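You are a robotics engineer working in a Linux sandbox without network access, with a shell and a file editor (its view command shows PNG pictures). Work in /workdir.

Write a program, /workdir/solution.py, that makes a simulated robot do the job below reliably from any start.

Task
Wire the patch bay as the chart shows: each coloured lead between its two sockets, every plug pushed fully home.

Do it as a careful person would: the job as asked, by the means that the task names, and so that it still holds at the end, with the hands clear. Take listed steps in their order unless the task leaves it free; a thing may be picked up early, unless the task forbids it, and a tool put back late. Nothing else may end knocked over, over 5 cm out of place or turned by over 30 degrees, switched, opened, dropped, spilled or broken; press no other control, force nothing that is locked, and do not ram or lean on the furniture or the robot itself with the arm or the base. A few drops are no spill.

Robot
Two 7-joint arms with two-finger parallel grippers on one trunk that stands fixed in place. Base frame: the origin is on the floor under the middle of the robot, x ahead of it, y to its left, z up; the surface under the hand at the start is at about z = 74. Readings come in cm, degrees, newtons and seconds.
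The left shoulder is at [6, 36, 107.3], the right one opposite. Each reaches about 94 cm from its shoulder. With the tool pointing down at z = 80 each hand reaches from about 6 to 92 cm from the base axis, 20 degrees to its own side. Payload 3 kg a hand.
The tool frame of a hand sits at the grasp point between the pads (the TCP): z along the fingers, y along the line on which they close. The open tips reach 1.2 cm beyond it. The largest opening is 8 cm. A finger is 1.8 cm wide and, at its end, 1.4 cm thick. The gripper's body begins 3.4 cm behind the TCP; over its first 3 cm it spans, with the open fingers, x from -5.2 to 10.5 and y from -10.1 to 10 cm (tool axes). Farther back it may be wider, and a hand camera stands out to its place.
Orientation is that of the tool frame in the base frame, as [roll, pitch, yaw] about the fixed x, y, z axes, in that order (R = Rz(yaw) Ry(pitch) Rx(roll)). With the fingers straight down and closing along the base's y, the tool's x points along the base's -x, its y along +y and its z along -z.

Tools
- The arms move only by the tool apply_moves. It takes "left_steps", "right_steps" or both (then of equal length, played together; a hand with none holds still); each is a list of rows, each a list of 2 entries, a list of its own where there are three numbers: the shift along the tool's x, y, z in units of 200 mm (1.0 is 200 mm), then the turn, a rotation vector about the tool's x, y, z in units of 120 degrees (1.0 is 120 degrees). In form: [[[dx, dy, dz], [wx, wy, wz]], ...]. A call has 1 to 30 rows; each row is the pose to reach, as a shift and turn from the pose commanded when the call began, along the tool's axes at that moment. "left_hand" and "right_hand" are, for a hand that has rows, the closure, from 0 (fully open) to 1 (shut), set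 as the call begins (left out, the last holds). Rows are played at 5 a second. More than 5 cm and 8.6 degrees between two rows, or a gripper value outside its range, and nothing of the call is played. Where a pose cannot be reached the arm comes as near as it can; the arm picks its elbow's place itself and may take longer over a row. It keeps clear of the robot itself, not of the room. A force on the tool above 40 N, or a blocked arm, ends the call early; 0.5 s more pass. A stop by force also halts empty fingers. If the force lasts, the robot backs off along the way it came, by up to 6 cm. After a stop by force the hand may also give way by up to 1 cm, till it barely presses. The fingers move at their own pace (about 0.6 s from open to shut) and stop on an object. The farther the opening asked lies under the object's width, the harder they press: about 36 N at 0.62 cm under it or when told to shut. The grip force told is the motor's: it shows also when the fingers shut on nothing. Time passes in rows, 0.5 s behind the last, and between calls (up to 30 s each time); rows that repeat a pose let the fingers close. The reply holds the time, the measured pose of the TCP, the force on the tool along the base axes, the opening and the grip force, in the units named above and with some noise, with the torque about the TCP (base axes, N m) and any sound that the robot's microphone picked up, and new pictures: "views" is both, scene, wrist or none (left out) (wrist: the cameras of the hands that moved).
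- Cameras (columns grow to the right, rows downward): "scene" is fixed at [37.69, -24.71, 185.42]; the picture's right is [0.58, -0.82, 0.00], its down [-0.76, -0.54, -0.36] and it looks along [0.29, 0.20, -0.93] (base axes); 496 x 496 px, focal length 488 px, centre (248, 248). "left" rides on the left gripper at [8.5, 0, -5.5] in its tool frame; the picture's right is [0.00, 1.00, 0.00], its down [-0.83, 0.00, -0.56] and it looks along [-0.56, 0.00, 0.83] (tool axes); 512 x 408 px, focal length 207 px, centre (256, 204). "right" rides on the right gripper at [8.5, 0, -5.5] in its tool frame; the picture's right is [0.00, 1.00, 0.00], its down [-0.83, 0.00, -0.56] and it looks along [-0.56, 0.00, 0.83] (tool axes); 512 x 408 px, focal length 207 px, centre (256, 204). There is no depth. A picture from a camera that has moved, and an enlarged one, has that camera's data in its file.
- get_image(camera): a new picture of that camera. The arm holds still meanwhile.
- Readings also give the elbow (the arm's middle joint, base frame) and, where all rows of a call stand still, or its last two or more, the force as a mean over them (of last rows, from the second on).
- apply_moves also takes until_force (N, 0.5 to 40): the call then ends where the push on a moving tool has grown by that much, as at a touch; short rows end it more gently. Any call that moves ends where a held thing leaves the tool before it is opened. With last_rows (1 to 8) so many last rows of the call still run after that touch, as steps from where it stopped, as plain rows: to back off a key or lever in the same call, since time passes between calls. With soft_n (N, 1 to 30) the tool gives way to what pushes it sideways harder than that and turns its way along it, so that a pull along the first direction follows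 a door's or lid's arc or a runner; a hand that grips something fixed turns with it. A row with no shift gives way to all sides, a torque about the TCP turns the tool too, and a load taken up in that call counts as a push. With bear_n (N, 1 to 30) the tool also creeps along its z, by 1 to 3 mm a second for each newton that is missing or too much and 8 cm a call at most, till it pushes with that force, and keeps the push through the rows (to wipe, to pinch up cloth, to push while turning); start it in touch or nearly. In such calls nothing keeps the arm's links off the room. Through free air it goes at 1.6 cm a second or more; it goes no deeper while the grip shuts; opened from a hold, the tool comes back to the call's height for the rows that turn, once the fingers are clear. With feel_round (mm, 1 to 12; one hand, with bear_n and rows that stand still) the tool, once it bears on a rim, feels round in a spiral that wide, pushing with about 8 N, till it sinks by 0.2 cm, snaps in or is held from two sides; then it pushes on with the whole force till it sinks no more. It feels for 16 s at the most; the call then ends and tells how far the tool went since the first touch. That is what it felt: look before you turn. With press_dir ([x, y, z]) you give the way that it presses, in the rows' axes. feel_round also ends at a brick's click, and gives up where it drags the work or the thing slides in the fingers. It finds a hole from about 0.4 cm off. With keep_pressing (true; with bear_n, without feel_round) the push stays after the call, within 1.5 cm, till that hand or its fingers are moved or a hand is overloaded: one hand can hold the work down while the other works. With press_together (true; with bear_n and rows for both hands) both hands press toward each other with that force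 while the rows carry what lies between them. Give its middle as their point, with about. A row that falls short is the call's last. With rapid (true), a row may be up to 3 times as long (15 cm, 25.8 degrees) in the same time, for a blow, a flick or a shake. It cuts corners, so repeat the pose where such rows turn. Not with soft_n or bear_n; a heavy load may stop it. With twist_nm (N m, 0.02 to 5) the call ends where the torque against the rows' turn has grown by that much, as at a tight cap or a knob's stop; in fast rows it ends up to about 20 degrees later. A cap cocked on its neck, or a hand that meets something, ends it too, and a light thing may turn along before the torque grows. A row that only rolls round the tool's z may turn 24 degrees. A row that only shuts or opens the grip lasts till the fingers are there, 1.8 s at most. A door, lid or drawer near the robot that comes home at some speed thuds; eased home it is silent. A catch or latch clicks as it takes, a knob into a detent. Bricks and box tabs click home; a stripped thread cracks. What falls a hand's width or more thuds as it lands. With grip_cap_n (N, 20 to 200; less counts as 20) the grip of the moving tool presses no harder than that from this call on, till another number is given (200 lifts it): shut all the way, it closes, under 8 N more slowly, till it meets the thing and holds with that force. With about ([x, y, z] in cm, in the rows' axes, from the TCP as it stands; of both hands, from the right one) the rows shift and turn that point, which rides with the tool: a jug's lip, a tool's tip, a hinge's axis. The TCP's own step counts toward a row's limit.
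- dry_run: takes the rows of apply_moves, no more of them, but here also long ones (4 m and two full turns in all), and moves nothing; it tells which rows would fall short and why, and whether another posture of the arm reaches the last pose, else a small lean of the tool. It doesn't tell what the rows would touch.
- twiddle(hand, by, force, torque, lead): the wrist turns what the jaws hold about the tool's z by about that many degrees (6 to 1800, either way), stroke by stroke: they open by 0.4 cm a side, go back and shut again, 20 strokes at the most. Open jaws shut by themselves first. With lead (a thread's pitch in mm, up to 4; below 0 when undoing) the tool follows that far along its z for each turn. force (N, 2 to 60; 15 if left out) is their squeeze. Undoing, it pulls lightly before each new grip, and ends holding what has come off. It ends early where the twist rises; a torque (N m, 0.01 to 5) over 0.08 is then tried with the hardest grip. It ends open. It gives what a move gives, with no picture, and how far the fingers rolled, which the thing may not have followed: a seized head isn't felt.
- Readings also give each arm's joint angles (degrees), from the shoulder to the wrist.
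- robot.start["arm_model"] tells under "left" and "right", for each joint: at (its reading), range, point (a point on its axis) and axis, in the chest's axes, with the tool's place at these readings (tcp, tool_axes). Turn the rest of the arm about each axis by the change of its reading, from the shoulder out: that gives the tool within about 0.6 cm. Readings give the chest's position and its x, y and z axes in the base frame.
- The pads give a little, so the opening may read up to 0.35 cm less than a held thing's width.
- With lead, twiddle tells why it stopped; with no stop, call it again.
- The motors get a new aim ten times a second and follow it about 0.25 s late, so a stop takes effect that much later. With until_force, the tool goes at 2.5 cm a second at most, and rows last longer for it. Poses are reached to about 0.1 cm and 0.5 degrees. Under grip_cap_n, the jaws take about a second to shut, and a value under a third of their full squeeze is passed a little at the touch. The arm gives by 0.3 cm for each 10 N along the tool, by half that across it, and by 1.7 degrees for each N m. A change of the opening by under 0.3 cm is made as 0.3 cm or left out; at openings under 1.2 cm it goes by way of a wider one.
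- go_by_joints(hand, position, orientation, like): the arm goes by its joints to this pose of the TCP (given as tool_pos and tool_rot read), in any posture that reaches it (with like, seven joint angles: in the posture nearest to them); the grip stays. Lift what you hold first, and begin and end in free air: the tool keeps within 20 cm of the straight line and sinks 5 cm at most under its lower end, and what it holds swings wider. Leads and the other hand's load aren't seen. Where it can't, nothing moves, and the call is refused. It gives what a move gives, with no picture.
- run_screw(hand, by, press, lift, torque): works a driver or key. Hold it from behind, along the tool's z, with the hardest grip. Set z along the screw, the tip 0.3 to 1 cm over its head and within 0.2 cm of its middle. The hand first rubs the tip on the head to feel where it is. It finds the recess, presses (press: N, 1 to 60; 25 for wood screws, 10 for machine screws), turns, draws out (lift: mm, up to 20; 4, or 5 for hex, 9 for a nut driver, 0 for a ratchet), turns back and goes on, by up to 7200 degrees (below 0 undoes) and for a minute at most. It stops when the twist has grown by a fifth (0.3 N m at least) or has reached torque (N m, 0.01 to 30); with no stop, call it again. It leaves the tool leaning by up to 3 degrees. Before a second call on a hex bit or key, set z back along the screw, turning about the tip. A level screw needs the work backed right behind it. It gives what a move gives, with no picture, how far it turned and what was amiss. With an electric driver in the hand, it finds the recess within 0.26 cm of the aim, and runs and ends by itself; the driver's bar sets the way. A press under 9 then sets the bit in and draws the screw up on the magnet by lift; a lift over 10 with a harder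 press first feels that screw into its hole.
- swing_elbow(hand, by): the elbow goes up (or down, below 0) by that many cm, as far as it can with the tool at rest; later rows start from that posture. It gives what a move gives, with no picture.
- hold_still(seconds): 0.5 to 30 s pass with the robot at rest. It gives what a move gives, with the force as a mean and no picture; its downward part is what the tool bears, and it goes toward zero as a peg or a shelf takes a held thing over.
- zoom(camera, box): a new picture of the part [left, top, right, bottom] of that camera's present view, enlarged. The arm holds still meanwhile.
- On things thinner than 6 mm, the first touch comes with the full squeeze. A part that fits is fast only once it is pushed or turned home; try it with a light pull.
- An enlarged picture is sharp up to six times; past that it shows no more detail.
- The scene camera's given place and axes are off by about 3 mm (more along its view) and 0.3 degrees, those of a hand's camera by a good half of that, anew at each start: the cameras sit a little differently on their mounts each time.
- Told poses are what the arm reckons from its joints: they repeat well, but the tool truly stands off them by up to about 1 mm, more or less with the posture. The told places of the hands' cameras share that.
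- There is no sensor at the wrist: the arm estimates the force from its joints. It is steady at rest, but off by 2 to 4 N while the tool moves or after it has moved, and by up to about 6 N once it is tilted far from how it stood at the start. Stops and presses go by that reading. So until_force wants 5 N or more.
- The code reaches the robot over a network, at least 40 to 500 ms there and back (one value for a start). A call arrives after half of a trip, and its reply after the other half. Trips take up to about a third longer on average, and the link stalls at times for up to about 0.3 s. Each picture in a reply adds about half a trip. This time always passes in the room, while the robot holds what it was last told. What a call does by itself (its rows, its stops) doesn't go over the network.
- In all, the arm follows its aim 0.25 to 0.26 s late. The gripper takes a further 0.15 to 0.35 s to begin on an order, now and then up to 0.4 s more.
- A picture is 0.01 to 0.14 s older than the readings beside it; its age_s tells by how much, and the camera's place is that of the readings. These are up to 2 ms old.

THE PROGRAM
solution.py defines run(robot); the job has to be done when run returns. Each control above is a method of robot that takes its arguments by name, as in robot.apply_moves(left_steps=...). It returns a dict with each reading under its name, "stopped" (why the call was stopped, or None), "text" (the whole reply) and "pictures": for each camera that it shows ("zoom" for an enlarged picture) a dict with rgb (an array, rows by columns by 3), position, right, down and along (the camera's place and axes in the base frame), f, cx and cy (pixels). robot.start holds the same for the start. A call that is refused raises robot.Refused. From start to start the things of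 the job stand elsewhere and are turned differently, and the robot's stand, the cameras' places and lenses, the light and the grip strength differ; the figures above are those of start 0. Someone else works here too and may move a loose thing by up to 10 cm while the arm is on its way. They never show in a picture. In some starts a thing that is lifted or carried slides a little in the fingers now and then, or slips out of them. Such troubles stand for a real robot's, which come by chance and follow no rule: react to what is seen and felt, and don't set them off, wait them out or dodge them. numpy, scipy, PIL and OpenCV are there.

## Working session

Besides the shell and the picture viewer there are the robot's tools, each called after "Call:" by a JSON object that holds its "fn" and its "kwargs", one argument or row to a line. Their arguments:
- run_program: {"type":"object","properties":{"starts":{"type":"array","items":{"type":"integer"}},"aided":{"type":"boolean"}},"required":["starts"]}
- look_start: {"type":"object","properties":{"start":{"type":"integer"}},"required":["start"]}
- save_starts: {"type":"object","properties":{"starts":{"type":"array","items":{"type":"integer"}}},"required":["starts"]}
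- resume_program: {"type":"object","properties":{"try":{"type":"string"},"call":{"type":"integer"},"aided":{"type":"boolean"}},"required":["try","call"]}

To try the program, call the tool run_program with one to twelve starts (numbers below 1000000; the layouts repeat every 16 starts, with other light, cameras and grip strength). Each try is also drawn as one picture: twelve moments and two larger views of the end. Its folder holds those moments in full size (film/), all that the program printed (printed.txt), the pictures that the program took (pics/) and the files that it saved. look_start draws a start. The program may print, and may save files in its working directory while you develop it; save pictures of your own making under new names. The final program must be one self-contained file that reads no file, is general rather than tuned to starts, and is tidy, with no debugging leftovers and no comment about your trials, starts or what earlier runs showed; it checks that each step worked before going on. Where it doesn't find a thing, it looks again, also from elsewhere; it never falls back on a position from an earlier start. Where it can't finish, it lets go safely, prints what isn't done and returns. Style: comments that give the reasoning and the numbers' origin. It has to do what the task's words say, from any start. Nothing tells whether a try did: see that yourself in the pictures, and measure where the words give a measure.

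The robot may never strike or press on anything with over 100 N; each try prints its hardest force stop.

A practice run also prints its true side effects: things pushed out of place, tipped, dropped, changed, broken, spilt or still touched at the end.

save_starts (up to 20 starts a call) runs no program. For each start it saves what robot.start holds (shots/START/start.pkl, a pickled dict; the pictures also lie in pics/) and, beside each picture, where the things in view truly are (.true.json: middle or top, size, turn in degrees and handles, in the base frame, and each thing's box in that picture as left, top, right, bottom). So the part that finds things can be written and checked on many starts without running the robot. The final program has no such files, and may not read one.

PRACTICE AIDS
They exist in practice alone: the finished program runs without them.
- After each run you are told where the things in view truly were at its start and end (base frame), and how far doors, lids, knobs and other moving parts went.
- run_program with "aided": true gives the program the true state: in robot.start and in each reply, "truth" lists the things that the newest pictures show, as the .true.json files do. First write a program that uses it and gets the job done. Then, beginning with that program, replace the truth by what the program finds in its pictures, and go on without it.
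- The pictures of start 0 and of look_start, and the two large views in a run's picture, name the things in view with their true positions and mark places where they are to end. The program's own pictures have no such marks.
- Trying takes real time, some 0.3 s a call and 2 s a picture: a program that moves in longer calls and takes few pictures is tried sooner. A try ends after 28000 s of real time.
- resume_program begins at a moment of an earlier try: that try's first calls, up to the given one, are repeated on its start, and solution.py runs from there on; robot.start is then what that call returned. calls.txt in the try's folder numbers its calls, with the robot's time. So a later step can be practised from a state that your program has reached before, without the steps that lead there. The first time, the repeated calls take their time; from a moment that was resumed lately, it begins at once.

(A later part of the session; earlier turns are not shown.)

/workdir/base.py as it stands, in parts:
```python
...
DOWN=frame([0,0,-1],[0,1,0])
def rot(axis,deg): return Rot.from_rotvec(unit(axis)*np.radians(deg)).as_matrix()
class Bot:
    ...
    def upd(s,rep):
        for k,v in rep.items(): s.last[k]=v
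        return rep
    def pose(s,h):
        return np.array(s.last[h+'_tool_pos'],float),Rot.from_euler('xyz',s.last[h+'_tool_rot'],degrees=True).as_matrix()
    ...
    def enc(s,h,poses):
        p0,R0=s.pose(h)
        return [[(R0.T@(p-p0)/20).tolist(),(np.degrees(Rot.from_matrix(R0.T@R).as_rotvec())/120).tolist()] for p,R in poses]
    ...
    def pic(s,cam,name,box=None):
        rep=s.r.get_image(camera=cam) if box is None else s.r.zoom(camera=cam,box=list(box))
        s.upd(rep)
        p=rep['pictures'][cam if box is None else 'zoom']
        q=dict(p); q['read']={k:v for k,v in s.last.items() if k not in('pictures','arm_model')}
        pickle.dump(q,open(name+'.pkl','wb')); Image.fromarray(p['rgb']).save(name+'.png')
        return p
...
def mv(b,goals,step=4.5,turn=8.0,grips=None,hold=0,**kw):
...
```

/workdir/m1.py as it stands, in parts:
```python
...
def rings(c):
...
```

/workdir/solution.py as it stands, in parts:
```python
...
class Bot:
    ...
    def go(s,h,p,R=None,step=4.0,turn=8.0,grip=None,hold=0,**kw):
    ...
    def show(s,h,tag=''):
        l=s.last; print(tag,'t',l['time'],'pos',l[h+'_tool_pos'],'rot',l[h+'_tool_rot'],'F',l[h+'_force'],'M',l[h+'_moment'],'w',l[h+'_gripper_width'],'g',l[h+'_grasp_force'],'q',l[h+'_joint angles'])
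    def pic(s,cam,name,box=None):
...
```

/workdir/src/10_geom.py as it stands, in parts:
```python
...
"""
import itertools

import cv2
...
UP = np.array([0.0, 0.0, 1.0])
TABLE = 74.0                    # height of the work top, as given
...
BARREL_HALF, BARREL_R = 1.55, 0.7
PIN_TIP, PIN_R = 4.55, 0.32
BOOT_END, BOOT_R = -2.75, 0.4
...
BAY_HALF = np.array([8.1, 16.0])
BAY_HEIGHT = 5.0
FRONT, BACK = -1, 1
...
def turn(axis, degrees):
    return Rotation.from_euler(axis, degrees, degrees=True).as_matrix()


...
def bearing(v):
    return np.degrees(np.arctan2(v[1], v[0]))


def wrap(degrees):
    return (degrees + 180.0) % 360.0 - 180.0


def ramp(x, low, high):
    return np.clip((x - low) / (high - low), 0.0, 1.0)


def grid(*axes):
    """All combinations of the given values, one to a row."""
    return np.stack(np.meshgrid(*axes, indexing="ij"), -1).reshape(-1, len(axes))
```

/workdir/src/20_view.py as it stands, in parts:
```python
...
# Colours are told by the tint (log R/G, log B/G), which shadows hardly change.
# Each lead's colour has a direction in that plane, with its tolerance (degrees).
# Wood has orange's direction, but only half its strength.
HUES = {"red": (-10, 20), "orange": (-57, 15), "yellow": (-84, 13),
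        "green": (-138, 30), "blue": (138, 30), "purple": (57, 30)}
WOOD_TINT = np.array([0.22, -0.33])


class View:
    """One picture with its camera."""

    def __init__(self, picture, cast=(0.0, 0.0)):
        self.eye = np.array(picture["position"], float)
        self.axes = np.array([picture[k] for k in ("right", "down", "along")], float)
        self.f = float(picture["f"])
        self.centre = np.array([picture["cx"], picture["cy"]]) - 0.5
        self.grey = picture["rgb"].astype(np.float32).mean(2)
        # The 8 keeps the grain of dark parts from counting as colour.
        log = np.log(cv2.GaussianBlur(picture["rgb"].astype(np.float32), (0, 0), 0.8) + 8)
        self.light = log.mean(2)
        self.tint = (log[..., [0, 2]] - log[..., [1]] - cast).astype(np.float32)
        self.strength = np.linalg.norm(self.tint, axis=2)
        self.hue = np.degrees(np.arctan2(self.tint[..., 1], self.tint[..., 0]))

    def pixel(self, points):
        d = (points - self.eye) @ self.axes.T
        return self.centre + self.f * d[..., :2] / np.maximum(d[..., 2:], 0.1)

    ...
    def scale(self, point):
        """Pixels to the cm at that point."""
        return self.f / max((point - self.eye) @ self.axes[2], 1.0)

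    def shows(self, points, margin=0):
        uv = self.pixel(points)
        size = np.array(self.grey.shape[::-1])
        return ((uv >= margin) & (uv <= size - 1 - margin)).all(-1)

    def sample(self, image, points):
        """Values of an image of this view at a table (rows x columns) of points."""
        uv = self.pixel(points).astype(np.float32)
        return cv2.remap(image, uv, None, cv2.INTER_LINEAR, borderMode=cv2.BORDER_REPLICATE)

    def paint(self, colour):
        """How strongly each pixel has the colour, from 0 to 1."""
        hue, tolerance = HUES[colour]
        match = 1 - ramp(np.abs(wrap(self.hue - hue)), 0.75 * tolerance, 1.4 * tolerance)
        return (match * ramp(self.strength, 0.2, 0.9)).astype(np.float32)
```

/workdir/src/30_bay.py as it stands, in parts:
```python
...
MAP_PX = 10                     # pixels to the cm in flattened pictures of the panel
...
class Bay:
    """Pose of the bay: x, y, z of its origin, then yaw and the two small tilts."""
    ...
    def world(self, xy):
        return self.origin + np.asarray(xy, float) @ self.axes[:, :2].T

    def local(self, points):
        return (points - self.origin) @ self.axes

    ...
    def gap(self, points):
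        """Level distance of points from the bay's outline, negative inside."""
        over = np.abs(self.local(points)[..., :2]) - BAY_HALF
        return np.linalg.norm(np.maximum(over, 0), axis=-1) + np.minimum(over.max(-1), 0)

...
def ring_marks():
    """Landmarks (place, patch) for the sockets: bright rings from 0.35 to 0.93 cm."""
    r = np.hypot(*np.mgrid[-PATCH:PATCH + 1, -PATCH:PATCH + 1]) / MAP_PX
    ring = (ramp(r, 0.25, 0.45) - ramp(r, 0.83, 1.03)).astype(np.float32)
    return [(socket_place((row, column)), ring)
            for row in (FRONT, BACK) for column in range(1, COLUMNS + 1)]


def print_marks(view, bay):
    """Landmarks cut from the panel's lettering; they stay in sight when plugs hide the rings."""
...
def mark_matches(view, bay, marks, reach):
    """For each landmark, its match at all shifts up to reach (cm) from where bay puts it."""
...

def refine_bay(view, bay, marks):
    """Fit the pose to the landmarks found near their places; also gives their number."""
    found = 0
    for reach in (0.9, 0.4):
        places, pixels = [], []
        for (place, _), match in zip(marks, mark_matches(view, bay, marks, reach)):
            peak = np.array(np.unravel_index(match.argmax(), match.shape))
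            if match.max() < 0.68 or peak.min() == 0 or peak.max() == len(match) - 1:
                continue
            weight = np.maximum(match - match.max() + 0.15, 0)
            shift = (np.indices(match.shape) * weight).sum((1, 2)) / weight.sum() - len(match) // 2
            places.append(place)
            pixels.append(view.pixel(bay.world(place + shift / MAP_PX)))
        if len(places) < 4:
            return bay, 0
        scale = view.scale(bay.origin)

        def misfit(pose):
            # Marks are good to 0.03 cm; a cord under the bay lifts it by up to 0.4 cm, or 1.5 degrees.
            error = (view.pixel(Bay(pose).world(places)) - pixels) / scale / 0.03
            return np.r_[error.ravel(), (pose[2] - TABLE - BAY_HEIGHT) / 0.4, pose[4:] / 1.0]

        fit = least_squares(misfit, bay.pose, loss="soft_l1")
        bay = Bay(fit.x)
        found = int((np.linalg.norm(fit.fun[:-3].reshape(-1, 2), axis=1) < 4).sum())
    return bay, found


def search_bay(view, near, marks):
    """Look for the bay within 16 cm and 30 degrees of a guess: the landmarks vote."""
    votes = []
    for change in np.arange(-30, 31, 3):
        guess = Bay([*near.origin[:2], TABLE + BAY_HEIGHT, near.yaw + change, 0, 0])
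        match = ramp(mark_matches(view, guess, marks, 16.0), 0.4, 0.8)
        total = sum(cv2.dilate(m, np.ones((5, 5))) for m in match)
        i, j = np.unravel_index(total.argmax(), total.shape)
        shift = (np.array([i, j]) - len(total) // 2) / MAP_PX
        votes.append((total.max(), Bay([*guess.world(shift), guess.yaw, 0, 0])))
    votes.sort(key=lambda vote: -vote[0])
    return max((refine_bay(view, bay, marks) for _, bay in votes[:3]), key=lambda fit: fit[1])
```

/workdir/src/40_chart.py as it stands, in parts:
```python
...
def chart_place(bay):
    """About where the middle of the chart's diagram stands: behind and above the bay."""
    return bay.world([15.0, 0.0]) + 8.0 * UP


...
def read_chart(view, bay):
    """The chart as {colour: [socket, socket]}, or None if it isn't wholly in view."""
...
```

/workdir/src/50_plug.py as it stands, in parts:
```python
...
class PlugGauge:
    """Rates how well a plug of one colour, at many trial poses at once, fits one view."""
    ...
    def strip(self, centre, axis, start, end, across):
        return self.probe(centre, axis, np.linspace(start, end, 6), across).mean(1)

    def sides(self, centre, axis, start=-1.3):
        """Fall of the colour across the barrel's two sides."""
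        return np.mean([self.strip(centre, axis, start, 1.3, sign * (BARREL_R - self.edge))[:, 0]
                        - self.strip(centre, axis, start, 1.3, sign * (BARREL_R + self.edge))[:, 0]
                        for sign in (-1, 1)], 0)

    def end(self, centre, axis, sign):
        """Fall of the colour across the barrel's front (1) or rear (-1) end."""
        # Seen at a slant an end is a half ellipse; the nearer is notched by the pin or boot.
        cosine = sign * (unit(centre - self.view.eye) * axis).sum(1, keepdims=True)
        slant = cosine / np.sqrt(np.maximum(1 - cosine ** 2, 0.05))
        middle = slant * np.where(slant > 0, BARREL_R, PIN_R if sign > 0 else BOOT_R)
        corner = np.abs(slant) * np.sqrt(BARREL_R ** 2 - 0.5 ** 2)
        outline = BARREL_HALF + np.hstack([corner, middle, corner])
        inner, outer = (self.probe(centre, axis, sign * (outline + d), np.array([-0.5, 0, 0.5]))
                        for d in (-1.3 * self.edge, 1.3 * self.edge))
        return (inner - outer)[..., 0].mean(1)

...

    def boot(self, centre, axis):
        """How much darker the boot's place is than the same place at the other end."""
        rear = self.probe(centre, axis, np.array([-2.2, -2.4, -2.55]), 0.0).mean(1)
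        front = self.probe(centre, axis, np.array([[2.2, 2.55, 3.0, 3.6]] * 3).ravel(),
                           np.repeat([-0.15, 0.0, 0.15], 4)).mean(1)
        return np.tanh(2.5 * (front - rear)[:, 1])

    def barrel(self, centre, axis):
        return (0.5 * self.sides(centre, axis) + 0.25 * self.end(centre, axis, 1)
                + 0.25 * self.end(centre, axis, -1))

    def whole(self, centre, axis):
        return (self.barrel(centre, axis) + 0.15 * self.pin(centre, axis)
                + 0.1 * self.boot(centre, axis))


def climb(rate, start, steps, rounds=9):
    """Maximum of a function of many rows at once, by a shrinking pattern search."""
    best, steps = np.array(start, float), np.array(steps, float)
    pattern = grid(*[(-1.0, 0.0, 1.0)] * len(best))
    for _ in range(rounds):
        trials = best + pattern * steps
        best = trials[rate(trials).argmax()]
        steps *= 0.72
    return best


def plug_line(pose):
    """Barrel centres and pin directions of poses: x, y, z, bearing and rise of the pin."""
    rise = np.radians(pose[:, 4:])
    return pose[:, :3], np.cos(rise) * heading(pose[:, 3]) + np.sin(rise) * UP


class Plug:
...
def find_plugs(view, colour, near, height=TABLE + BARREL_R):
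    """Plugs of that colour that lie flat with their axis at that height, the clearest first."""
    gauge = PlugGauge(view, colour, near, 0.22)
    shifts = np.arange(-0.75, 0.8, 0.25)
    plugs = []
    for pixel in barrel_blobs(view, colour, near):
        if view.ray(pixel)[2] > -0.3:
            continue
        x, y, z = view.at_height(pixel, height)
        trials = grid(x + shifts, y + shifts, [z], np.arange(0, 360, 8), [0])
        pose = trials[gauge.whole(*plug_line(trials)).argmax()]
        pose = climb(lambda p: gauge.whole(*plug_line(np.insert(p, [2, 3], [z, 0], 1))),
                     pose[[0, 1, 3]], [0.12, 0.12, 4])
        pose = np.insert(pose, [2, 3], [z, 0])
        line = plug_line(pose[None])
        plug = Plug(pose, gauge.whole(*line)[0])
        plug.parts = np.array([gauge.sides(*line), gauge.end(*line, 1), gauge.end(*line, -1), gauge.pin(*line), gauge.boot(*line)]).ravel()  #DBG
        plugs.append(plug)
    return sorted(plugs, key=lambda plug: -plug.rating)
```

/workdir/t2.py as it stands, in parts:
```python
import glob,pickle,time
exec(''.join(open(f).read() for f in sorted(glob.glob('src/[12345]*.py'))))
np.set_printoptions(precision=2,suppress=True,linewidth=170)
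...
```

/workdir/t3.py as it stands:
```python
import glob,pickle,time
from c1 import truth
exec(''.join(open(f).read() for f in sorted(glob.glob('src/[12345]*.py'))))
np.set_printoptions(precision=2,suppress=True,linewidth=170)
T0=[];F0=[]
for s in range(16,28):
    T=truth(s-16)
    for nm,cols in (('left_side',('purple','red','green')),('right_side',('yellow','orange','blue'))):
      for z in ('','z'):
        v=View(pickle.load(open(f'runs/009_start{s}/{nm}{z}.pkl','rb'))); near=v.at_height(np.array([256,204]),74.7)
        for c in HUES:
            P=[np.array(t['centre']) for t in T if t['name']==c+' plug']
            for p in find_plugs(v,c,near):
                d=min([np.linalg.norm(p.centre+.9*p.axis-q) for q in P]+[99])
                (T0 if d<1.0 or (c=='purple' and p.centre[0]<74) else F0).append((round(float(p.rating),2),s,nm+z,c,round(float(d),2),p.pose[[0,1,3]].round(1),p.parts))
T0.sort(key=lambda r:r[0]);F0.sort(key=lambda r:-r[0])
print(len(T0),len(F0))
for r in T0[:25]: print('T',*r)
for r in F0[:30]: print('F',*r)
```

```bash
cd /workdir; python - <<'E'
import re
s=open('src/20_view.py').read()
s=s.replace('''# Each lead's colour has a direction in that plane, with its tolerance (degrees).
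# Wood has orange's direction, but only half its strength.
HUES = {"red": (-10, 20), "orange": (-57, 15), "yellow": (-84, 13),
        "green": (-138, 30), "blue": (138, 30), "purple": (57, 30)}''','''# For each lead: the tint's direction and its tolerance (degrees), and the strengths
# between which it begins and ends to count.  Wood is a weak orange.
HUES = {"red": (-10, 20, 0.3, 0.85), "orange": (-57, 15, 0.3, 0.9), "yellow": (-84, 13, 0.3, 0.85),
        "green": (-138, 35, 0.15, 0.55), "blue": (138, 35, 0.15, 0.45), "purple": (57, 35, 0.15, 0.5)}''')
s=s.replace("hue, tolerance = HUES[colour]","hue, tolerance, weak, full = HUES[colour]").replace("ramp(self.strength, 0.2, 0.9)","ramp(self.strength, weak, full)")
open('src/20_view.py','w').write(s)
s=open('src/50_plug.py').read()
a=s.index('    def sides('); b=s.index('    def end(')
s=s[:a]+'''    def side(self, centre, axis, sign, start=-1.3):
        """Fall of the colour across one side of the barrel."""
        inner, outer = (self.strip(centre, axis, start, 1.3, sign * (BARREL_R + d))
                        for d in (-self.edge, self.edge))
        return (inner - outer)[:, 0]

'''+s[b:]
a=s.index('    def boot('); b=s.index('def climb(')
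s=s[:a]+'''    def boot(self, centre, axis):
        """How much darker the boot is than the barrel."""
        barrel = self.strip(centre, axis, -1.0, 1.0, 0.0)
        return np.tanh(2.5 * (barrel - self.strip(centre, axis, -2.1, -2.5, 0.0))[:, 1])

    def bare(self, centre, axis):
        """How much less of the colour the pin has than the barrel; a cord has as much."""
        barrel = self.strip(centre, axis, -1.0, 1.0, 0.0)[:, 0]
        pin = [self.strip(centre, axis, 2.8, 4.0, across)[:, 0] for across in (-0.25, 0.0, 0.25)]
        return barrel - np.max(pin, 0)

    def outline(self, centre, axis):
        return np.array([part(centre, axis, sign) for part in (self.side, self.end) for sign in (1, -1)])

    def whole(self, centre, axis):
        return (self.outline(centre, axis).mean(0) + 0.15 * self.pin(centre, axis)
                + 0.15 * self.boot(centre, axis) + 0.15 * self.bare(centre, axis))

    def verdict(self, centre, axis):
        """Low if any one part of a plug is missing: the geometric mean of all parts."""
        parts = np.vstack([self.outline(centre, axis), self.pin(centre, axis),
                           self.boot(centre, axis), self.bare(centre, axis)])
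        self.parts = parts.ravel()  #DBG
        return np.exp(np.log(np.clip(parts, 0.01, 0.7)).mean(0))


'''+s[b:]
s=s.replace("plug = Plug(pose, gauge.whole(*line)[0])","plug = Plug(pose, gauge.verdict(*line)[0])")
s=re.sub(r"plug.parts = .*#DBG","plug.parts = gauge.parts  #DBG",s)
open('src/50_plug.py','w').write(s)
E
python - <<'E'
s=open('/workdir/t3.py').read()
s=s.replace("(c=='purple' and p.centre[0]<74)","(c=='purple' and p.centre[0]<74 and p.rating>.3)").replace("T0[:25]","T0[:16]").replace("F0[:30]","F0[:22]")
open('/workdir/t3.py','w').write(s)
E
time python t3.py
```

```text
291 707
T 0.24 23 left_side yellow 0.21 [ 58.9 -16.7 184.5] [0.01 0.95 0.77 0.32 0.06 0.9  1.  ]
T 0.26 24 left_sidez red 0.68 [ 72.9  30.3 186.3] [0.84 0.86 0.66 0.02 0.61 0.03 1.  ]
T 0.3 16 left_sidez purple 99.0 [57.9 15.3 70.5] [0.23 0.31 0.2  0.41 0.1  0.93 0.59]
T 0.31 18 left_side yellow 0.28 [ 72.7 -22.  168.7] [0.01 0.93 0.63 0.44 0.27 0.81 1.  ]
T 0.31 25 right_side purple 99.0 [ 58.2  11.2 288. ] [0.33 0.43 0.59 0.14 0.16 0.21 0.87]
T 0.32 26 right_side red 0.56 [ 50.    6.6 185. ] [0.98 0.   0.79 0.72 0.19 0.83 1.  ]
T 0.34 25 right_side purple 99.0 [ 50.5   8.3 296.1] [0.28 0.39 0.31 0.26 0.12 0.61 1.  ]
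T 0.38 20 left_side yellow 0.97 [ 49.3 -12.2 162.6] [0.   0.98 0.9  0.72 0.75 0.92 1.  ]
T 0.38 26 left_sidez purple 99.0 [ 64.2  11.6 207.6] [0.22 0.36 0.25 0.31 0.6  0.62 0.52]
T 0.38 27 right_side purple 99.0 [ 71.5  16.5 286.1] [0.58 0.65 0.46 0.12 0.24 0.33 1.  ]
T 0.46 16 right_side blue 0.23 [ 70.9 -42.  149.3] [0.59 0.4  0.29 0.4  0.56 0.39 0.99]
T 0.46 24 left_sidez red 0.63 [ 72.4  34.4 184.8] [0.86 0.88 0.67 0.25 0.67 0.11 1.  ]
T 0.46 27 right_side orange 0.28 [ 56.3 -32.4 166. ] [0.5  0.44 0.36 0.31 0.59 0.57 0.57]
T 0.46 27 right_side orange 0.25 [ 57.5 -28.3 164. ] [0.51 0.41 0.34 0.31 0.53 0.66 0.58]
T 0.48 20 right_side blue 0.19 [ 67.  -42.6 155.7] [0.64 0.47 0.3  0.49 0.54 0.37 0.99]
T 0.49 26 right_side orange 0.19 [ 66.8 -37.5 153.6] [0.51 0.46 0.53 0.21 0.58 0.68 0.98]
F 0.52 18 right_sidez yellow 1.97 [ 73.8 -17.9 337.2] [0.43 0.82 0.23 0.57 0.5  0.97 0.81]
F 0.42 27 right_side red 78.37 [ 70.6 -57.  333.8] [0.78 0.21 0.27 0.21 0.52 0.76 0.76]
F 0.41 18 right_sidez red 75.28 [ 74.4 -47.   35.5] [0.2  0.24 0.37 0.72 0.35 0.96 1.  ]
F 0.41 21 right_side red 74.81 [ 71.1 -57.  330.1] [0.81 0.26 0.36 0.22 0.29 0.81 0.98]
F 0.41 21 right_sidez red 74.52 [ 70.8 -56.8 331.6] [0.83 0.17 0.29 0.2  0.56 0.87 0.81]
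F 0.41 26 left_sidez red 6.18 [54.   7.6 11.3] [0.25 0.41 0.25 0.29 0.64 0.76 0.59]
F 0.4 18 right_side red 75.14 [ 74.2 -46.9  40. ] [0.16 0.26 0.31 0.73 0.37 0.97 1.  ]
F 0.4 22 right_sidez red 72.27 [ 75.6 -46.6  23.9] [0.24 0.24 0.25 0.5  0.47 0.93 0.94]
F 0.4 27 right_sidez red 78.34 [ 70.7 -56.9 332.2] [0.81 0.16 0.25 0.2  0.64 0.83 0.68]
F 0.39 24 right_sidez red 76.31 [ 74.7 -46.6  30.9] [0.19 0.18 0.32 0.74 0.4  0.96 0.99]
F 0.38 22 right_side red 72.34 [ 76.3 -46.7  38.7] [0.18 0.22 0.3  0.75 0.27 0.95 1.  ]
F 0.38 27 left_sidez purple 99.0 [ 74.6  10.6 143.6] [0.52 0.22 0.3  0.21 0.39 0.97 0.64]
F 0.37 22 right_sidez yellow 5.69 [ 61.9  -7.9 204.3] [0.36 0.28 0.25 0.21 0.4  0.91 0.67]
F 0.37 22 right_sidez yellow 5.27 [ 61.6 -12.2 202.3] [0.34 0.31 0.36 0.12 0.47 0.74 0.66]
F 0.37 25 right_side red 77.06 [ 63.7 -62.  222.1] [0.27 0.21 0.23 0.28 0.51 0.87 0.92]
F 0.36 17 right_side orange 38.86 [ 70.  -72.7 327.2] [0.26 0.29 0.19 0.27 0.48 0.63 0.61]
F 0.36 18 right_side orange 44.17 [ 73.8 -67.8  46.2] [0.32 0.24 0.24 0.22 0.43 0.75 0.71]
F 0.36 19 right_sidez yellow 12.09 [ 76.2 -18.  201.1] [0.33 0.41 0.38 0.07 0.43 0.64 0.8 ]
F 0.36 20 right_sidez green 90.7 [ 62.1 -56.5 328.3] [0.26 0.25 0.21 0.33 0.34 0.75 0.79]
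F 0.36 21 right_side orange 38.61 [ 69.7 -78.  328. ] [0.29 0.32 0.13 0.23 0.61 0.7  0.63]
F 0.36 22 left_side yellow 5.4 [ 61.5 -11.5 153.5] [0.26 0.34 0.24 0.22 0.4  0.93 0.53]
F 0.36 22 right_side yellow 5.59 [ 61.8  -8.1 199.8] [0.35 0.32 0.17 0.18 0.46 0.92 0.78]
real	0m56.418s
user	0m55.854s
sys	0m0.463s
```

```bash
cd /workdir; cat > e11.py <<'E'
def ori(yaw,pitch=0,roll=0):
    return rot([0,0,1],yaw)@DOWN@rot([0,1,0],pitch)@rot([1,0,0],roll)
def run(robot):
    b=Bot(robot)
    O=np.array([63.0,-3.15,0]); A=rot([0,0,1],-3.2)
    def probe(tag,x,y,yaw,h='left',roll=0,z0=77.3,z1=74.6):
        P=O+A@[x,y,0]; R=ori(yaw-3.2,0,roll)
        mv(b,{h:[(P+[0,0,z0+1],R)]},grips={h:2.0}); mv(b,{h:[(P+[0,0,z0],R)]},hold=1,step=1)
        f0=np.array(b.last[h+'_force'])
        r=mv(b,{h:[(P+[0,0,z1],R)]},step=.15,until_force=7)
        print(tag,'z %.2f'%b.pose(h)[0][2],np.array(b.last[h+'_force'])-f0,b.last[h+'_moment'])
        mv(b,{h:[(P+[0,0,z0+1],R)]})
    mv(b,{'left':[([44,-3,90],DOWN)]})
    probe('table',-21,0,0)
    probe('bar end 2cm over',-8.1-8.2,-4,90)
    probe('bar L=5',-8.1-5,-4,90)
    probe('bar L=3.2',-8.1-3.2,-4,90)
    probe('rear box',-8.1-4.2,-4,0)
    probe('bar side',-8.1-2.2,-4,0)
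    mv(b,{'left':[(O+A@[0,0,90],DOWN)]})
    probe('panel',0,-4,0,z0=81.5,z1=79.5)
    mv(b,{'left':[(O+A@[0,15.5,83],ori(87))]})
    probe('cheek',0,15.5,90,z0=81.5,z1=79.5)
    p=b.pic('left','z0',[100,50,300,200]); print(p['along'],p['f'],p['cx'],p['cy']); p=b.pic('left','z1'); print(p['along'])
    r=robot.dry_run(left_steps=b.enc('left',[(np.array([60,0,95.]),DOWN)])); print(r)
    t=b.last['time']; r=b.upd(robot.go_by_joints(hand='left',position=[48,30,100],orientation=[180,0,180],like=[10,1,1,128,3,66,9])); print(r['time']-t,r['left_joint angles'])
E
cat base.py e11.py > solution.py
```

```text
(no output)
```

Call:
{"fn": "run_program", "kwargs": {
  "starts": [16]
}}

```text
start 16: the program ran to its end; ended at 64 s after 39 calls; force stops 0; side effects: none; picture: runs/013_start16/film.png
truly, at the start (base frame, cm): red patch lead middle [63.5, 25.5, 74.3]; red plug middle [52.3, 28.7, 74.7], turned -66.0 degrees; red plug middle [51.9, 24.5, 74.7], turned -88.0 degrees; blue patch lead middle [79.0, -49.1, 74.3]; blue plug middle [70.3, -41.5, 74.7], turned -20.0 degrees; blue plug middle [68.1, -45.1, 74.7], turned 50.0 degrees; yellow patch lead middle [69.8, -24.8, 74.3]; yellow plug middle [58.2, -23.5, 74.7], turned 62.0 degrees; yellow plug middle [58.5, -27.7, 74.7], turned 83.0 degrees; green patch lead middle [59.6, 38.9, 74.3]; green plug middle [47.9, 38.5, 74.7], turned 80.0 degrees; green plug middle [48.9, 34.4, 74.7], turned -66.0 degrees; orange patch lead middle [79.5, -33.0, 74.3]; orange plug middle [69.1, -30.2, 74.7], turned 97.0 degrees; orange plug middle [70.1, -34.3, 74.7], turned 98.0 degrees; purple patch lead middle [57.7, 14.4, 74.4]
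truly, at the end (base frame, cm): red patch lead middle [63.5, 25.5, 74.3]; red plug middle [52.3, 28.7, 74.7], turned -66.0 degrees; red plug middle [51.9, 24.5, 74.7], turned -88.0 degrees; blue patch lead middle [79.0, -49.1, 74.3]; blue plug middle [70.3, -41.5, 74.7], turned -20.0 degrees; blue plug middle [68.1, -45.1, 74.7], turned 50.0 degrees; yellow patch lead middle [69.8, -24.8, 74.3]; yellow plug middle [58.2, -23.5, 74.7], turned 62.0 degrees; yellow plug middle [58.5, -27.7, 74.7], turned 83.0 degrees; green patch lead middle [59.6, 38.9, 74.3]; green plug middle [47.9, 38.5, 74.7], turned 80.0 degrees; green plug middle [48.9, 34.4, 74.7], turned -66.0 degrees; orange patch lead middle [79.5, -33.0, 74.3]; orange plug middle [69.1, -30.2, 74.7], turned 97.0 degrees; orange plug middle [70.1, -34.3, 74.7], turned 98.0 degrees; purple patch lead middle [57.7, 14.4, 74.4]
STOP stopped in row 17 (left hand): the force on the tool changed by as much as was asked; the commanded pose now lies on the row's line, as far along as the tool got
table z 75.27 [0.2 1.3 1. ] [0.01, 0.02, 0.08]
STOP stopped in row 17 (left hand): the force on the tool changed by as much as was asked; the commanded pose now lies on the row's line, as far along as the tool got
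bar end 2cm over z 75.31 [ 0.1 -0.2  1. ] [0.34, -0.11, -0.06]
STOP stopped in row 17 (left hand): the force on the tool changed by as much as was asked; the commanded pose now lies on the row's line, as far along as the tool got
bar L=5 z 75.36 [-0.4  0.9  0.2] [0.18, -0.04, 0.14]
STOP stopped in row 7 (left hand): the force on the tool changed by as much as was asked; the commanded pose now lies on the row's line, as far along as the tool got
bar L=3.2 z 76.66 [-1.1 -1.2  0.2] [0.1, -0.12, 0.01]
STOP stopped in row 17 (left hand): the force on the tool changed by as much as was asked; the commanded pose now lies on the row's line, as far along as the tool got
rear box z 75.24 [-1.6 -1.2  1. ] [0.31, -0.03, 0.1]
STOP stopped in row 18 (left hand): the force on the tool changed by as much as was asked; the commanded pose now lies on the row's line, as far along as the tool got
bar side z 75.25 [ 1.6 -0.2 -0.5] [0.2, 0.1, 0.09]
STOP stopped in row 13 (left hand): the force on the tool changed by as much as was asked; the commanded pose now lies on the row's line, as far along as the tool got
panel z 80.04 [ 0.1  0.3 -0.5] [0.06, -0.05, 0.11]
STOP stopped in row 12 (left hand): the force on the tool changed by as much as was asked; the commanded pose now lies on the row's line, as far along as the tool got
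cheek z 80.24 [ 0.5 -0.6  0.2] [0.18, 0.05, -0.04]
[ 0.03  0.56 -0.83] 529.3 399.4 406.2
[ 0.03  0.56 -0.83]
{'stopped': None, 'text': 'every row is in reach', 'every row is in reach': '', 'pictures': {}}
3.4000000000000057 [-0.1, -15.9, 8.2, 147.3, 2.9, 48.4, 5.8]
```

```bash
cd /workdir; python - <<'E'
s=open('src/10_geom.py').read()
s=s.replace("BAY_HEIGHT = 5.0","BAY_HEIGHT, CHEEK = 4.9, 0.2    # the panel above the table, the cheeks above the panel")
s+='''
class Trouble(Exception):
    """A step did not work; the hands are made safe and it is tried afresh."""

'''
open('src/10_geom.py','w').write(s)
s=open('src/20_view.py').read()
s=s.replace('WOOD_TINT = np.array([0.22, -0.33])\n','').replace(", cast=(0.0, 0.0)","").replace(" - cast)",")")
s=s.replace('''    def pixel(self, points):''','''    def corrected(self, error):
        """The same picture from a camera that sits off by a shift and a turn in its own axes."""
        view = copy.copy(self)
        view.eye = self.eye + error[:3] @ self.axes
        view.axes = Rotation.from_rotvec(np.radians(error[3:])).as_matrix() @ self.axes
        return view

    def pixel(self, points):''')
open('src/20_view.py','w').write(s)
s=open('src/10_geom.py').read().replace("import itertools\n","import copy\nimport itertools\n"); open('src/10_geom.py','w').write(s)
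s=open('src/30_bay.py').read()
a=s.index('def refine_bay'); b=s.index('def search_bay')
s=s[:a]+'''def sight_marks(view, bay, marks, reach):
    """Places on the panel and pixels of the landmarks that show near where bay puts them."""
    places, pixels = [], []
    for (place, _), match in zip(marks, mark_matches(view, bay, marks, reach)):
        peak = np.array(np.unravel_index(match.argmax(), match.shape))
        if match.max() > 0.68 and 0 < peak.min() and peak.max() < len(match) - 1:
            weight = np.maximum(match - match.max() + 0.15, 0)
            shift = (np.indices(match.shape) * weight).sum((1, 2)) / weight.sum() - len(match) // 2
            places.append(place)
            pixels.append(view.pixel(bay.world(place + shift / MAP_PX)))
    return np.array(places), np.array(pixels)


def mark_errors(view, bay, places, pixels):
    """Misfit of sighted landmarks, in units of the 0.03 cm to which they can be found."""
    return (view.pixel(bay.world(places)) - pixels) / view.scale(bay.origin) / 0.03


def unrest(pose):
    """How unlikely a bay's height and tilt are: a cord under it lifts it by 0.4 cm, or 1.5 degrees."""
    return np.r_[(pose[2] - TABLE - BAY_HEIGHT - 0.1) / 0.2, pose[4:] / 0.8]


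def refine_bay(view, bay, marks):
    """Fit the pose to the landmarks found near their places; also gives how many agree."""
    for reach in (0.9, 0.4):
        sighted = sight_marks(view, bay, marks, reach)
        if len(sighted[0]) < 4:
            return bay, 0
        fit = least_squares(lambda pose: np.r_[mark_errors(view, Bay(pose), *sighted).ravel(), unrest(pose)],
                            bay.pose, loss="soft_l1")
        bay = Bay(fit.x)
    return bay, int((np.linalg.norm(mark_errors(view, bay, *sighted), axis=1) < 4).sum())


'''+s[b:]
s+='''
def calibrate(views, bay):
    """Mounting errors of the hand cameras and the bay's pose, from views [(hand, view)] of the rings.

    The cameras sit up to 0.5 cm off their told places, while a socket forgives 0.15.
    Seen from differently turned hands, the rings agree only for the true mounting.
    Also gives the median misfit of the worst view, which is large if the bay moved meanwhile.
    """
    sights = []
    for hand, view in views:
        sighted = sight_marks(view, bay, ring_marks(), 1.3)
        if len(sighted[0]) >= 4:
            sights.append((hand, view, sighted))
    hands = sorted({hand for hand, _ in views})
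    if any(sum(hand == sight[0] for sight in sights) < 2 for hand in hands):
        return {}, bay, np.inf
    spread = np.array([0.12, 0.12, 0.3, 0.15, 0.15, 0.15])      # as given for the cameras

    def parts(x):
        errors = dict(zip(hands, x[6:].reshape(-1, 6)))
        return errors, [mark_errors(view.corrected(errors[hand]), Bay(x[:6]), *sighted)
                        for hand, view, sighted in sights]

    def misfit(x):
        # The marks of one view share the arm's own error, so together they count as about two.
        marks = [error.ravel() * np.sqrt(2 / len(error)) for error in parts(x)[1]]
        return np.concatenate(marks + [unrest(x[:6]), x[6:] / np.tile(spread, len(hands))])

    x = least_squares(misfit, np.r_[bay.pose, np.zeros(6 * len(hands))], loss="soft_l1").x
    errors, marks = parts(x)
    say('calib', [(len(m), np.round(m.mean(0) * .03, 2).tolist()) for m in marks])  #DBG
    return errors, Bay(x[:6]), 0.03 * max(np.median(np.linalg.norm(m, axis=1)) for m in marks)

'''
open('src/30_bay.py','w').write(s)
s=open('src/50_plug.py').read()
s+='''
def fix_plug(wide, close, colour, plug):
    """Full pose of a plug found in the wide view, from that and a close view from elsewhere."""
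    gauges = [PlugGauge(wide, colour, plug.centre, 0.2), PlugGauge(close, colour, plug.centre, 0.15)]

    def rate(poses):
        centre, axis = plug_line(poses)
        sunk = np.maximum(TABLE + 0.5 - centre[:, 2], 0)
        return (sum(gauge.whole(centre, axis) for gauge in gauges)
                - 0.2 * sunk - 0.0005 * np.abs(poses[:, 4]))

    # Its height is open so far: try all along the wide view's line of sight.
    pixel = wide.pixel(plug.centre)
    trials = np.array([[*wide.at_height(pixel, z), plug.pose[3] + swing, rise] for z, swing, rise in
                       grid(np.arange(TABLE + 0.3, TABLE + 9, 0.15), [-10, -5, 0, 5, 10], np.arange(-45, 31, 7.5))])
    pose = climb(rate, trials[rate(trials).argmax()], [0.15, 0.15, 0.15, 3, 5], 11)
    return Plug(pose, gauges[1].verdict(*plug_line(pose[None]))[0])


def held_plug(view, colour, position, axes, by_pin):
    """Barrel centre, pin direction (both in tool axes) and rating of a plug seen from the side.

    The pads keep it in the plane between them.  A trial pose is the axis' distance from
    the TCP, the barrel's place along that axis, and the angle from tool x toward tool z.
    """
    def line(poses):
        angle = np.radians(poses[:, 2:])
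        axis = np.cos(angle) * [1, 0, 0] + np.sin(angle) * [0, 0, 1]
        return poses[:, :1] * np.cross(axis, [0, 1, 0]) + poses[:, 1:2] * axis, axis

    def parts(gauge, poses):
        centre, axis = line(poses)
        centre, axis = position + centre @ axes.T, axis @ axes.T
        if by_pin:
            return np.vstack([gauge.outline(centre, axis), gauge.boot(centre, axis)])
        # Held end-on, the barrel's rear half is behind a finger.
        return np.array([gauge.side(centre, axis, 1, 0.5), gauge.side(centre, axis, -1, 0.5),
                         gauge.end(centre, axis, 1), gauge.pin(centre, axis)])

    if by_pin:
        trials = grid(np.arange(-1.0, 1.5, 0.2), np.arange(-5.2, -0.5, 0.2), np.arange(-105, 61, 5))
    else:
        trials = grid(np.arange(-1.2, 1.3, 0.15), np.arange(0.2, 3.2, 0.15), np.arange(45, 136, 3))
    rough, fine = (PlugGauge(view, colour, position, edge) for edge in (0.18, 0.1))
    pose = trials[parts(rough, trials).mean(0).argmax()]
    pose = climb(lambda poses: parts(fine, poses).mean(0), pose, [0.08, 0.08, 2.0])
    centre, axis = line(pose[None])
    say('held', pose, parts(rough, pose[None]).ravel())  #DBG
    return centre[0], axis[0], np.exp(np.log(np.clip(parts(rough, pose[None]), 0.01, 0.7)).mean())


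def cord_entry(view, colour, plug, bay):
    """Where the plug's cord runs under the bay, if it seems to."""
    paint = cv2.GaussianBlur(view.paint(colour), (0, 0), 0.7)
    corners = (BAY_HALF + 0.45) * np.array([[-1, -1], [-1, 1], [1, 1], [1, -1], [-1, -1]])
    touches = []
    for start, end in zip(corners, corners[1:]):
        foot = bay.world(np.linspace(start, end, int(np.linalg.norm(end - start) / 0.1)))
        foot[:, 2] = TABLE + 0.2
        # The foot of a face that is turned away is hidden by the bay itself.
        if (view.eye - foot[0]) @ (bay.world((start + end) / 2) - bay.origin) > 0:
            strength = view.sample(paint, foot[None])[0]
            touches += list(foot[(strength > np.percentile(strength, 25) + 0.4) & view.shows(foot)])
    boot = plug.centre + BOOT_END * plug.axis
    touches = sorted((p for p in touches if (p - boot) @ plug.axis < 0 and np.linalg.norm(p - boot) < 22),
                     key=lambda p: np.linalg.norm(p - boot))
    if not touches:
        return None
    # It may run along the foot for a while: then it goes under at the far end of that run.
    entry = touches[0]
    for point in touches:
        if np.linalg.norm(point - entry) < 0.6:
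            entry = point
    return entry

'''
open('src/50_plug.py','w').write(s)
E
cat > src/60_arms.py <<'E'

# ----------------------------------------------------------------- the arms

HANDS = ("left", "right")
SIDE = {"left": 1, "right": -1}
OTHER = {"left": "right", "right": "left"}
DOWN = np.diag([-1.0, 1.0, -1.0])       # fingers down, camera on the robot's side
ROW_SHIFT, ROW_TURN = 4.6, 8.2          # just inside what one row may do


def hand_pose(position, yaw=0.0, pitch=0.0, roll=0.0):
    """A hand's pose: TCP, yaw about the vertical from DOWN, then pitch and roll in tool axes."""
    return np.array([*position, yaw, pitch, roll], float)


def tool_axes(pose):
    return turn("z", pose[3]) @ DOWN @ turn("y", pose[4]) @ turn("x", pose[5])


def shifted(pose, shift):
    return pose + np.r_[shift, 0, 0, 0]


def at_height(pose, z):
    return shifted(pose, (z - pose[2]) * UP)


class Arms:
    """Moves the hands through poses in the base frame, and takes their cameras' pictures."""

    def __init__(self, robot):
        self.robot = robot
        self.now = dict(robot.start)
        self.yaw = {hand: 0.0 for hand in HANDS}        # last aim, to count whole turns
        self.camera_error = {hand: np.zeros(6) for hand in HANDS}
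        self.first_view = {hand: View(robot.start["pictures"][hand]) for hand in HANDS}
        self.first_pose = {hand: self.pose(hand) for hand in HANDS}
        self.shoulder = {hand: np.array(robot.start["arm_model"][hand]["point"][0]) for hand in HANDS}

    def call(self, name, **arguments):
        try:
            reply = getattr(self.robot, name)(**arguments)
        except self.robot.Refused as refusal:
            raise Trouble(f"{name} was refused: {refusal}") from None
        self.now.update(reply)
        self.calls = getattr(self, 'calls', 0) + 1; CLOCK[:] = self.calls, self.now['time']  #DBG
        return reply

    def pose(self, hand):
        axes = turn("xyz", self.now[hand + "_tool_rot"])
        yaw, pitch, roll = Rotation.from_matrix(DOWN @ axes).as_euler("ZYX", degrees=True)
        return hand_pose(self.now[hand + "_tool_pos"], self.yaw[hand] + wrap(-yaw - self.yaw[hand]), pitch, roll)

    def width(self, hand):
        return self.now[hand + "_gripper_width"]

    def stretch(self, hand, point):
        """Level distance from the shoulder."""
        return np.linalg.norm((point[:3] - self.shoulder[hand])[:2])

    def yaw_for(self, hand, point, direction):
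        """The yaw that lays tool x along a direction, and the degrees of wrist travel left there."""
        # The last joint turns 164 degrees each way from a middle that lies 45 degrees off the arm's bearing.
        middle = bearing(point - self.shoulder[hand]) - 45 * SIDE[hand]
        off = wrap(bearing(direction) - 180 - middle)
        return middle + off, 164 - abs(off)

    def play(self, rows, openings=None, **options):
        """One call of apply_moves with these poses as its rows."""
        arguments = {hand + "_hand": 1 - width / 8 for hand, width in (openings or {}).items()}
        for hand, poses in rows.items():
            start = self.pose(hand)
            back = tool_axes(start).T
            arguments[hand + "_steps"] = [
                [(back @ (pose - start)[:3] / 20).tolist(),
                 (np.degrees(Rotation.from_matrix(back @ tool_axes(pose)).as_rotvec()) / 120).tolist()]
                for pose in poses]
            self.yaw[hand] = poses[-1][3]
        return self.call("apply_moves", **arguments, **options)

    def move(self, paths, step=ROW_SHIFT, openings=None, **options):
        """Take each hand through its list of poses, leg by leg in step with the other.

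        A stop is a Trouble, unless a touch was asked for: then it gives True.
        """
        last = {hand: self.pose(hand) for hand in paths}
        rows = {hand: [] for hand in paths}
        for leg in range(max(map(len, paths.values()))):
            goals = {hand: path[min(leg, len(path) - 1)] for hand, path in paths.items()}
            changes = [goals[hand] - last[hand] for hand in paths]
            count = max(max(np.linalg.norm(d[:3]) / step, (np.hypot(d[3], d[4]) + abs(d[5])) / ROW_TURN)
                        for d in changes)
            for hand in paths:
                rows[hand] += list(np.linspace(last[hand], goals[hand], int(count + 0.9) + 1)[1:])
            last = goals
        # One row at rest lets the arm settle for a picture.  21 rows stay under half a turn.
        rows = {hand: rows[hand] + [last[hand]] for hand in paths}
        total = len(rows[next(iter(paths))])
        for part in np.array_split(np.arange(total), -(-total // 21)):
            stop = self.play({hand: [rows[hand][i] for i in part] for hand in paths}, openings, **options)["stopped"]
            if stop and "until_force" in options:
                return True
            if stop:
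                raise Trouble(stop)
        return False

    def arrive(self, hand, pose):
        """Make sure that the hand is where it was sent."""
        miss = self.pose(hand) - pose
        if np.linalg.norm(miss[:3]) > 0.5 or np.abs(miss[3:]).max() > 2.5:
            raise Trouble(f"the {hand} hand fell short by {np.round(miss, 1)}")

    def grip(self, hand, width):
        self.play({hand: [self.pose(hand)]}, {hand: width})

    def look(self, hand, target=None, radius=None):
        """A picture by the hand's camera, enlarged to radius cm around a target if one is given."""
        if target is None:
            picture = self.call("get_image", camera=hand)["pictures"][hand]
        else:
            # The camera rides with the tool, so carry the target back to the first picture's pose.
            pose, first, view = self.pose(hand), self.first_pose[hand], self.first_view[hand]
            point = first[:3] + tool_axes(first) @ tool_axes(pose).T @ (target - pose[:3])
            size = np.array(view.grey.shape[::-1])
            half = size / 2 * np.clip(radius * view.scale(point) / (size[1] / 2), 1 / 6, 0.98)
            middle = np.clip(view.pixel(point), half, size - half)
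            box = np.r_[middle - half, middle + half].astype(int).tolist()
            picture = self.call("zoom", camera=hand, box=box)["pictures"]["zoom"]
        return View(picture).corrected(self.camera_error[hand])

E
cat > src/70_job.py <<'E'

# ------------------------------------------------------------------ the job

CRUISE = 98.0           # TCP height at which the fingers clear the cords that stand on the bay
HANG = 120.0            # TCP height at which a lead (33 cm of cord and a plug) hangs free
REACH = 77.0            # from the shoulder with the tool down; about 80 is the very limit
NEAR_X = 38.0           # leads are put down no nearer than this: the table ends at about 30
PICK_OPENING = 2.1      # leaves 0.7 cm each side of the pin and fits between two plugs
PASS_OPENING = 5.0      # wide enough to look between the fingers and to straddle the cord
PIN_GRIP = 3.0          # the middle of the pin; the 1.8 cm finger is 0.55 cm clear of the barrel
BARREL_GRIP = -1.1      # near the barrel's rear, so the cord has room to bend under the palm
PALM = -3.6             # tool z of the hand's underside, found by touch
PUSH = 27.0             # a socket's spring gives at 16 to 20 N
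CLEAR = 0.45            # rating of a plug in plain view; clutter stays under it


def hand_points():
    """Points (tool axes) on the parts of the hand that come lowest when it picks."""
    fingers = [[x, sign * (PICK_OPENING / 2 + out), z] for x in (-0.9, 0, 0.9) for sign in (-1, 1)
               for out, z in ((0, 1.2), (0.7, 1.2), (1.4, 1.2), (1.5, -0.6), (2.2, -2.2), (2.6, PALM))]
    body = grid([-3.2, -1.6, 0, 1.6, 3.2], np.linspace(-10, 10, 17), [PALM])
    middle = grid([-5.2, 6.5, 8.5, 10.5], [-2, 0, 2], [PALM])       # the rear box and the camera
    return np.vstack([fingers, body, middle])


class Job:
    def __init__(self, robot):
        self.arms = Arms(robot)
        self.scene = View(robot.start["pictures"]["scene"])
        self.bay = None
        self.marks = ring_marks()
        self.chart = None
        self.loose = {}         # colour: its plugs, as last seen lying about
        self.expected = {}      # colour: where to look for it first
        self.seated = {}        # socket: colour
        self.shunned = []       # (hand, place) of picks that failed

    # ---- getting about

    def parking(self, hand):
        return hand_pose([46, 36 * SIDE[hand], CRUISE + 3], -45 * SIDE[hand])

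    def way(self, hand, pose):
        """Up to cruising height, over, and down to the pose."""
        start = self.arms.pose(hand)
        if np.linalg.norm((pose - start)[:2]) < 1.0:
            return [pose]
        return [at_height(start, max(start[2], CRUISE - 2)), at_height(pose, max(pose[2], CRUISE - 2)), pose]

    def travel(self, hand, pose, opening=None):
        """Send a hand to a pose; the other makes room if it is within two hands' widths."""
        paths = {hand: self.way(hand, pose)}
        other = OTHER[hand]
        if SIDE[other] * (self.arms.pose(other)[1] - pose[1]) < 28:
            away = self.parking(other)
            away[1] = SIDE[other] * max(36, SIDE[other] * pose[1] + 30)
            paths[other] = self.way(other, away)[:2]
        self.arms.move(paths, openings=None if opening is None else {hand: opening})

    # ---- the first look round

    def spot_bay(self):
        """Find the bay afresh, first in the pictures at hand, then from other places."""
        middle = Bay([66, 0, TABLE + BAY_HEIGHT, 0, 0, 0])      # where both arms can work
        if self.bay is None:
            fits = [search_bay(view, middle, self.marks) for view in self.arms.first_view.values()]
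            bay, count = max(fits, key=lambda fit: fit[1])
            if count >= 13:
                self.bay = bay
                return
        for hand, x, y in (("left", 56, 4), ("right", 62, -10), ("left", 62, 14), ("right", 50, -4)):
            self.travel(hand, hand_pose([x, y, CRUISE + 3]), 8)
            bay, count = search_bay(self.arms.look(hand), Bay([x + 8, y, *middle.pose[2:]]), self.marks)
            if count >= 13:
                self.bay = bay
                return
        raise Trouble("the bay was not found")

    def track_bay(self, view):
        """Bring the bay's pose up to date: it is loose, and tugged cords shift it."""
        bay, count = refine_bay(view, self.bay, self.marks)
        if count < 10:
            found, more = search_bay(view, self.bay, self.marks)
            if more > count + 1:
                bay, count = found, more
        say('bay', bay.pose, count)  #DBG
        if count >= 6:
            self.bay = bay
        return count >= 6

    def calibrate_cameras(self):
        """Both hands look at the rings, turned left, turned right and tipped toward the chart."""
        for _ in range(3):
            self.spot_bay()
            views = []
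            for back, yaw, pitch in ((4, -45, 0), (4, 45, 0), (17, 0, -35)):
                self.arms.move({hand: [hand_pose(self.bay.origin + [-back, 13.5 * SIDE[hand], 18], yaw, pitch)]
                                for hand in HANDS}, openings={hand: 8 for hand in HANDS})
                views += [(hand, self.arms.look(hand)) for hand in HANDS]
            errors, self.bay, misfit = calibrate(views, self.bay)
            say('calib', errors, self.bay.pose, misfit)  #DBG
            if misfit < 0.2:
                self.arms.camera_error = errors
                return
        raise Trouble("the cameras don't agree on the bay's place")

    def find_chart(self):
        self.chart = read_chart(self.scene, self.bay)
        for hand, back, aside, height in (("left", 17, 13, 18), ("right", 17, 13, 18),
                                          ("left", 20, 0, 24), ("right", 12, 3, 26)):
            if self.chart:
                return
            self.travel(hand, hand_pose(self.bay.origin + [-back, aside * SIDE[hand], height], 0, -40), 8)
            self.chart = read_chart(self.arms.look(hand, chart_place(self.bay), 20), self.bay)
        if not self.chart:
            raise Trouble("the chart could not be read")

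    def survey(self):
        self.calibrate_cameras()
        self.find_chart()
        side_view = {hand: hand_pose([53, 30 * SIDE[hand] - 2, CRUISE + 2]) for hand in HANDS}
        # From here the whole panel shows in front of the fingers.
        self.arms.move({"left": [hand_pose(self.bay.origin + [-2, 0, 15], self.bay.yaw)],
                        "right": [shifted(side_view["right"], [0, min(self.bay.origin[1], 0), 0])]})
        view = self.arms.look("left", self.bay.origin, 13)
        if not self.track_bay(view):
            raise Trouble("the bay was lost")
        self.marks = ring_marks() + print_marks(view, self.bay)
        self.arms.move({hand: [side_view[hand]] for hand in HANDS})
        self.loose = {colour: [] for colour in self.chart}
        for hand in HANDS:
            middle = np.array([58, side_view[hand][1], TABLE])
            view = self.arms.look(hand, middle, 24)
            for colour in self.chart:
                self.loose[colour] += [plug for plug in find_plugs(view, colour, middle) if plug.rating > CLEAR]
        for colour, plugs in self.loose.items():
            plugs.sort(key=lambda plug: -plug.rating)
            if plugs:
                self.expected[colour] = plugs[0].centre
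        say('chart', self.chart, len(self.marks))  #DBG
        for colour, plugs in self.loose.items(): say(colour, [(p.pose[[0, 1, 3]].round(1).tolist(), round(float(p.rating), 2)) for p in plugs])  #DBG

    def order(self):
        """The leads in the order in which they are least in each other's way."""
        def harm(first, second):
            if not self.loose[first] or not self.loose[second]:
                return 0.0
            # The first's seated plugs may keep the hand from the second's.
            blocked = min(self.intrusion(self.grip_pose("left", plug, 0.7, 0), self.chart[first], [])
                          - self.intrusion(self.grip_pose("left", plug, 0.7, 0), [], [])
                          for plug in self.loose[second])
            # The second's cord, which runs 15 cm on behind each plug, may lie across the first's plugs.
            cords = np.vstack([plug.points(-19, BOOT_END) for plug in self.loose[second]])
            across = np.mean([distance(plug.points(), cords) < 2.0 for plug in self.loose[first]])
            # Otherwise clear the table from the bay outward.
            farther = self.bay.gap(self.expected[first]) > self.bay.gap(self.expected[second])
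            return 3.0 * (blocked > 0.1) + 2.0 * across + 0.1 * farther

        table = {pair: harm(*pair) for pair in itertools.permutations(self.chart, 2)}
        return min(itertools.permutations(self.chart),
                   key=lambda order: sum(table[pair] for pair in itertools.combinations(order, 2)))

    # ---- picking a plug up by its pin

    def grip_pose(self, hand, plug, depth, roll):
        """The pose that has the pin depth cm beyond the TCP, and the camera on the pin's side."""
        point = plug.centre + PIN_GRIP * plug.axis
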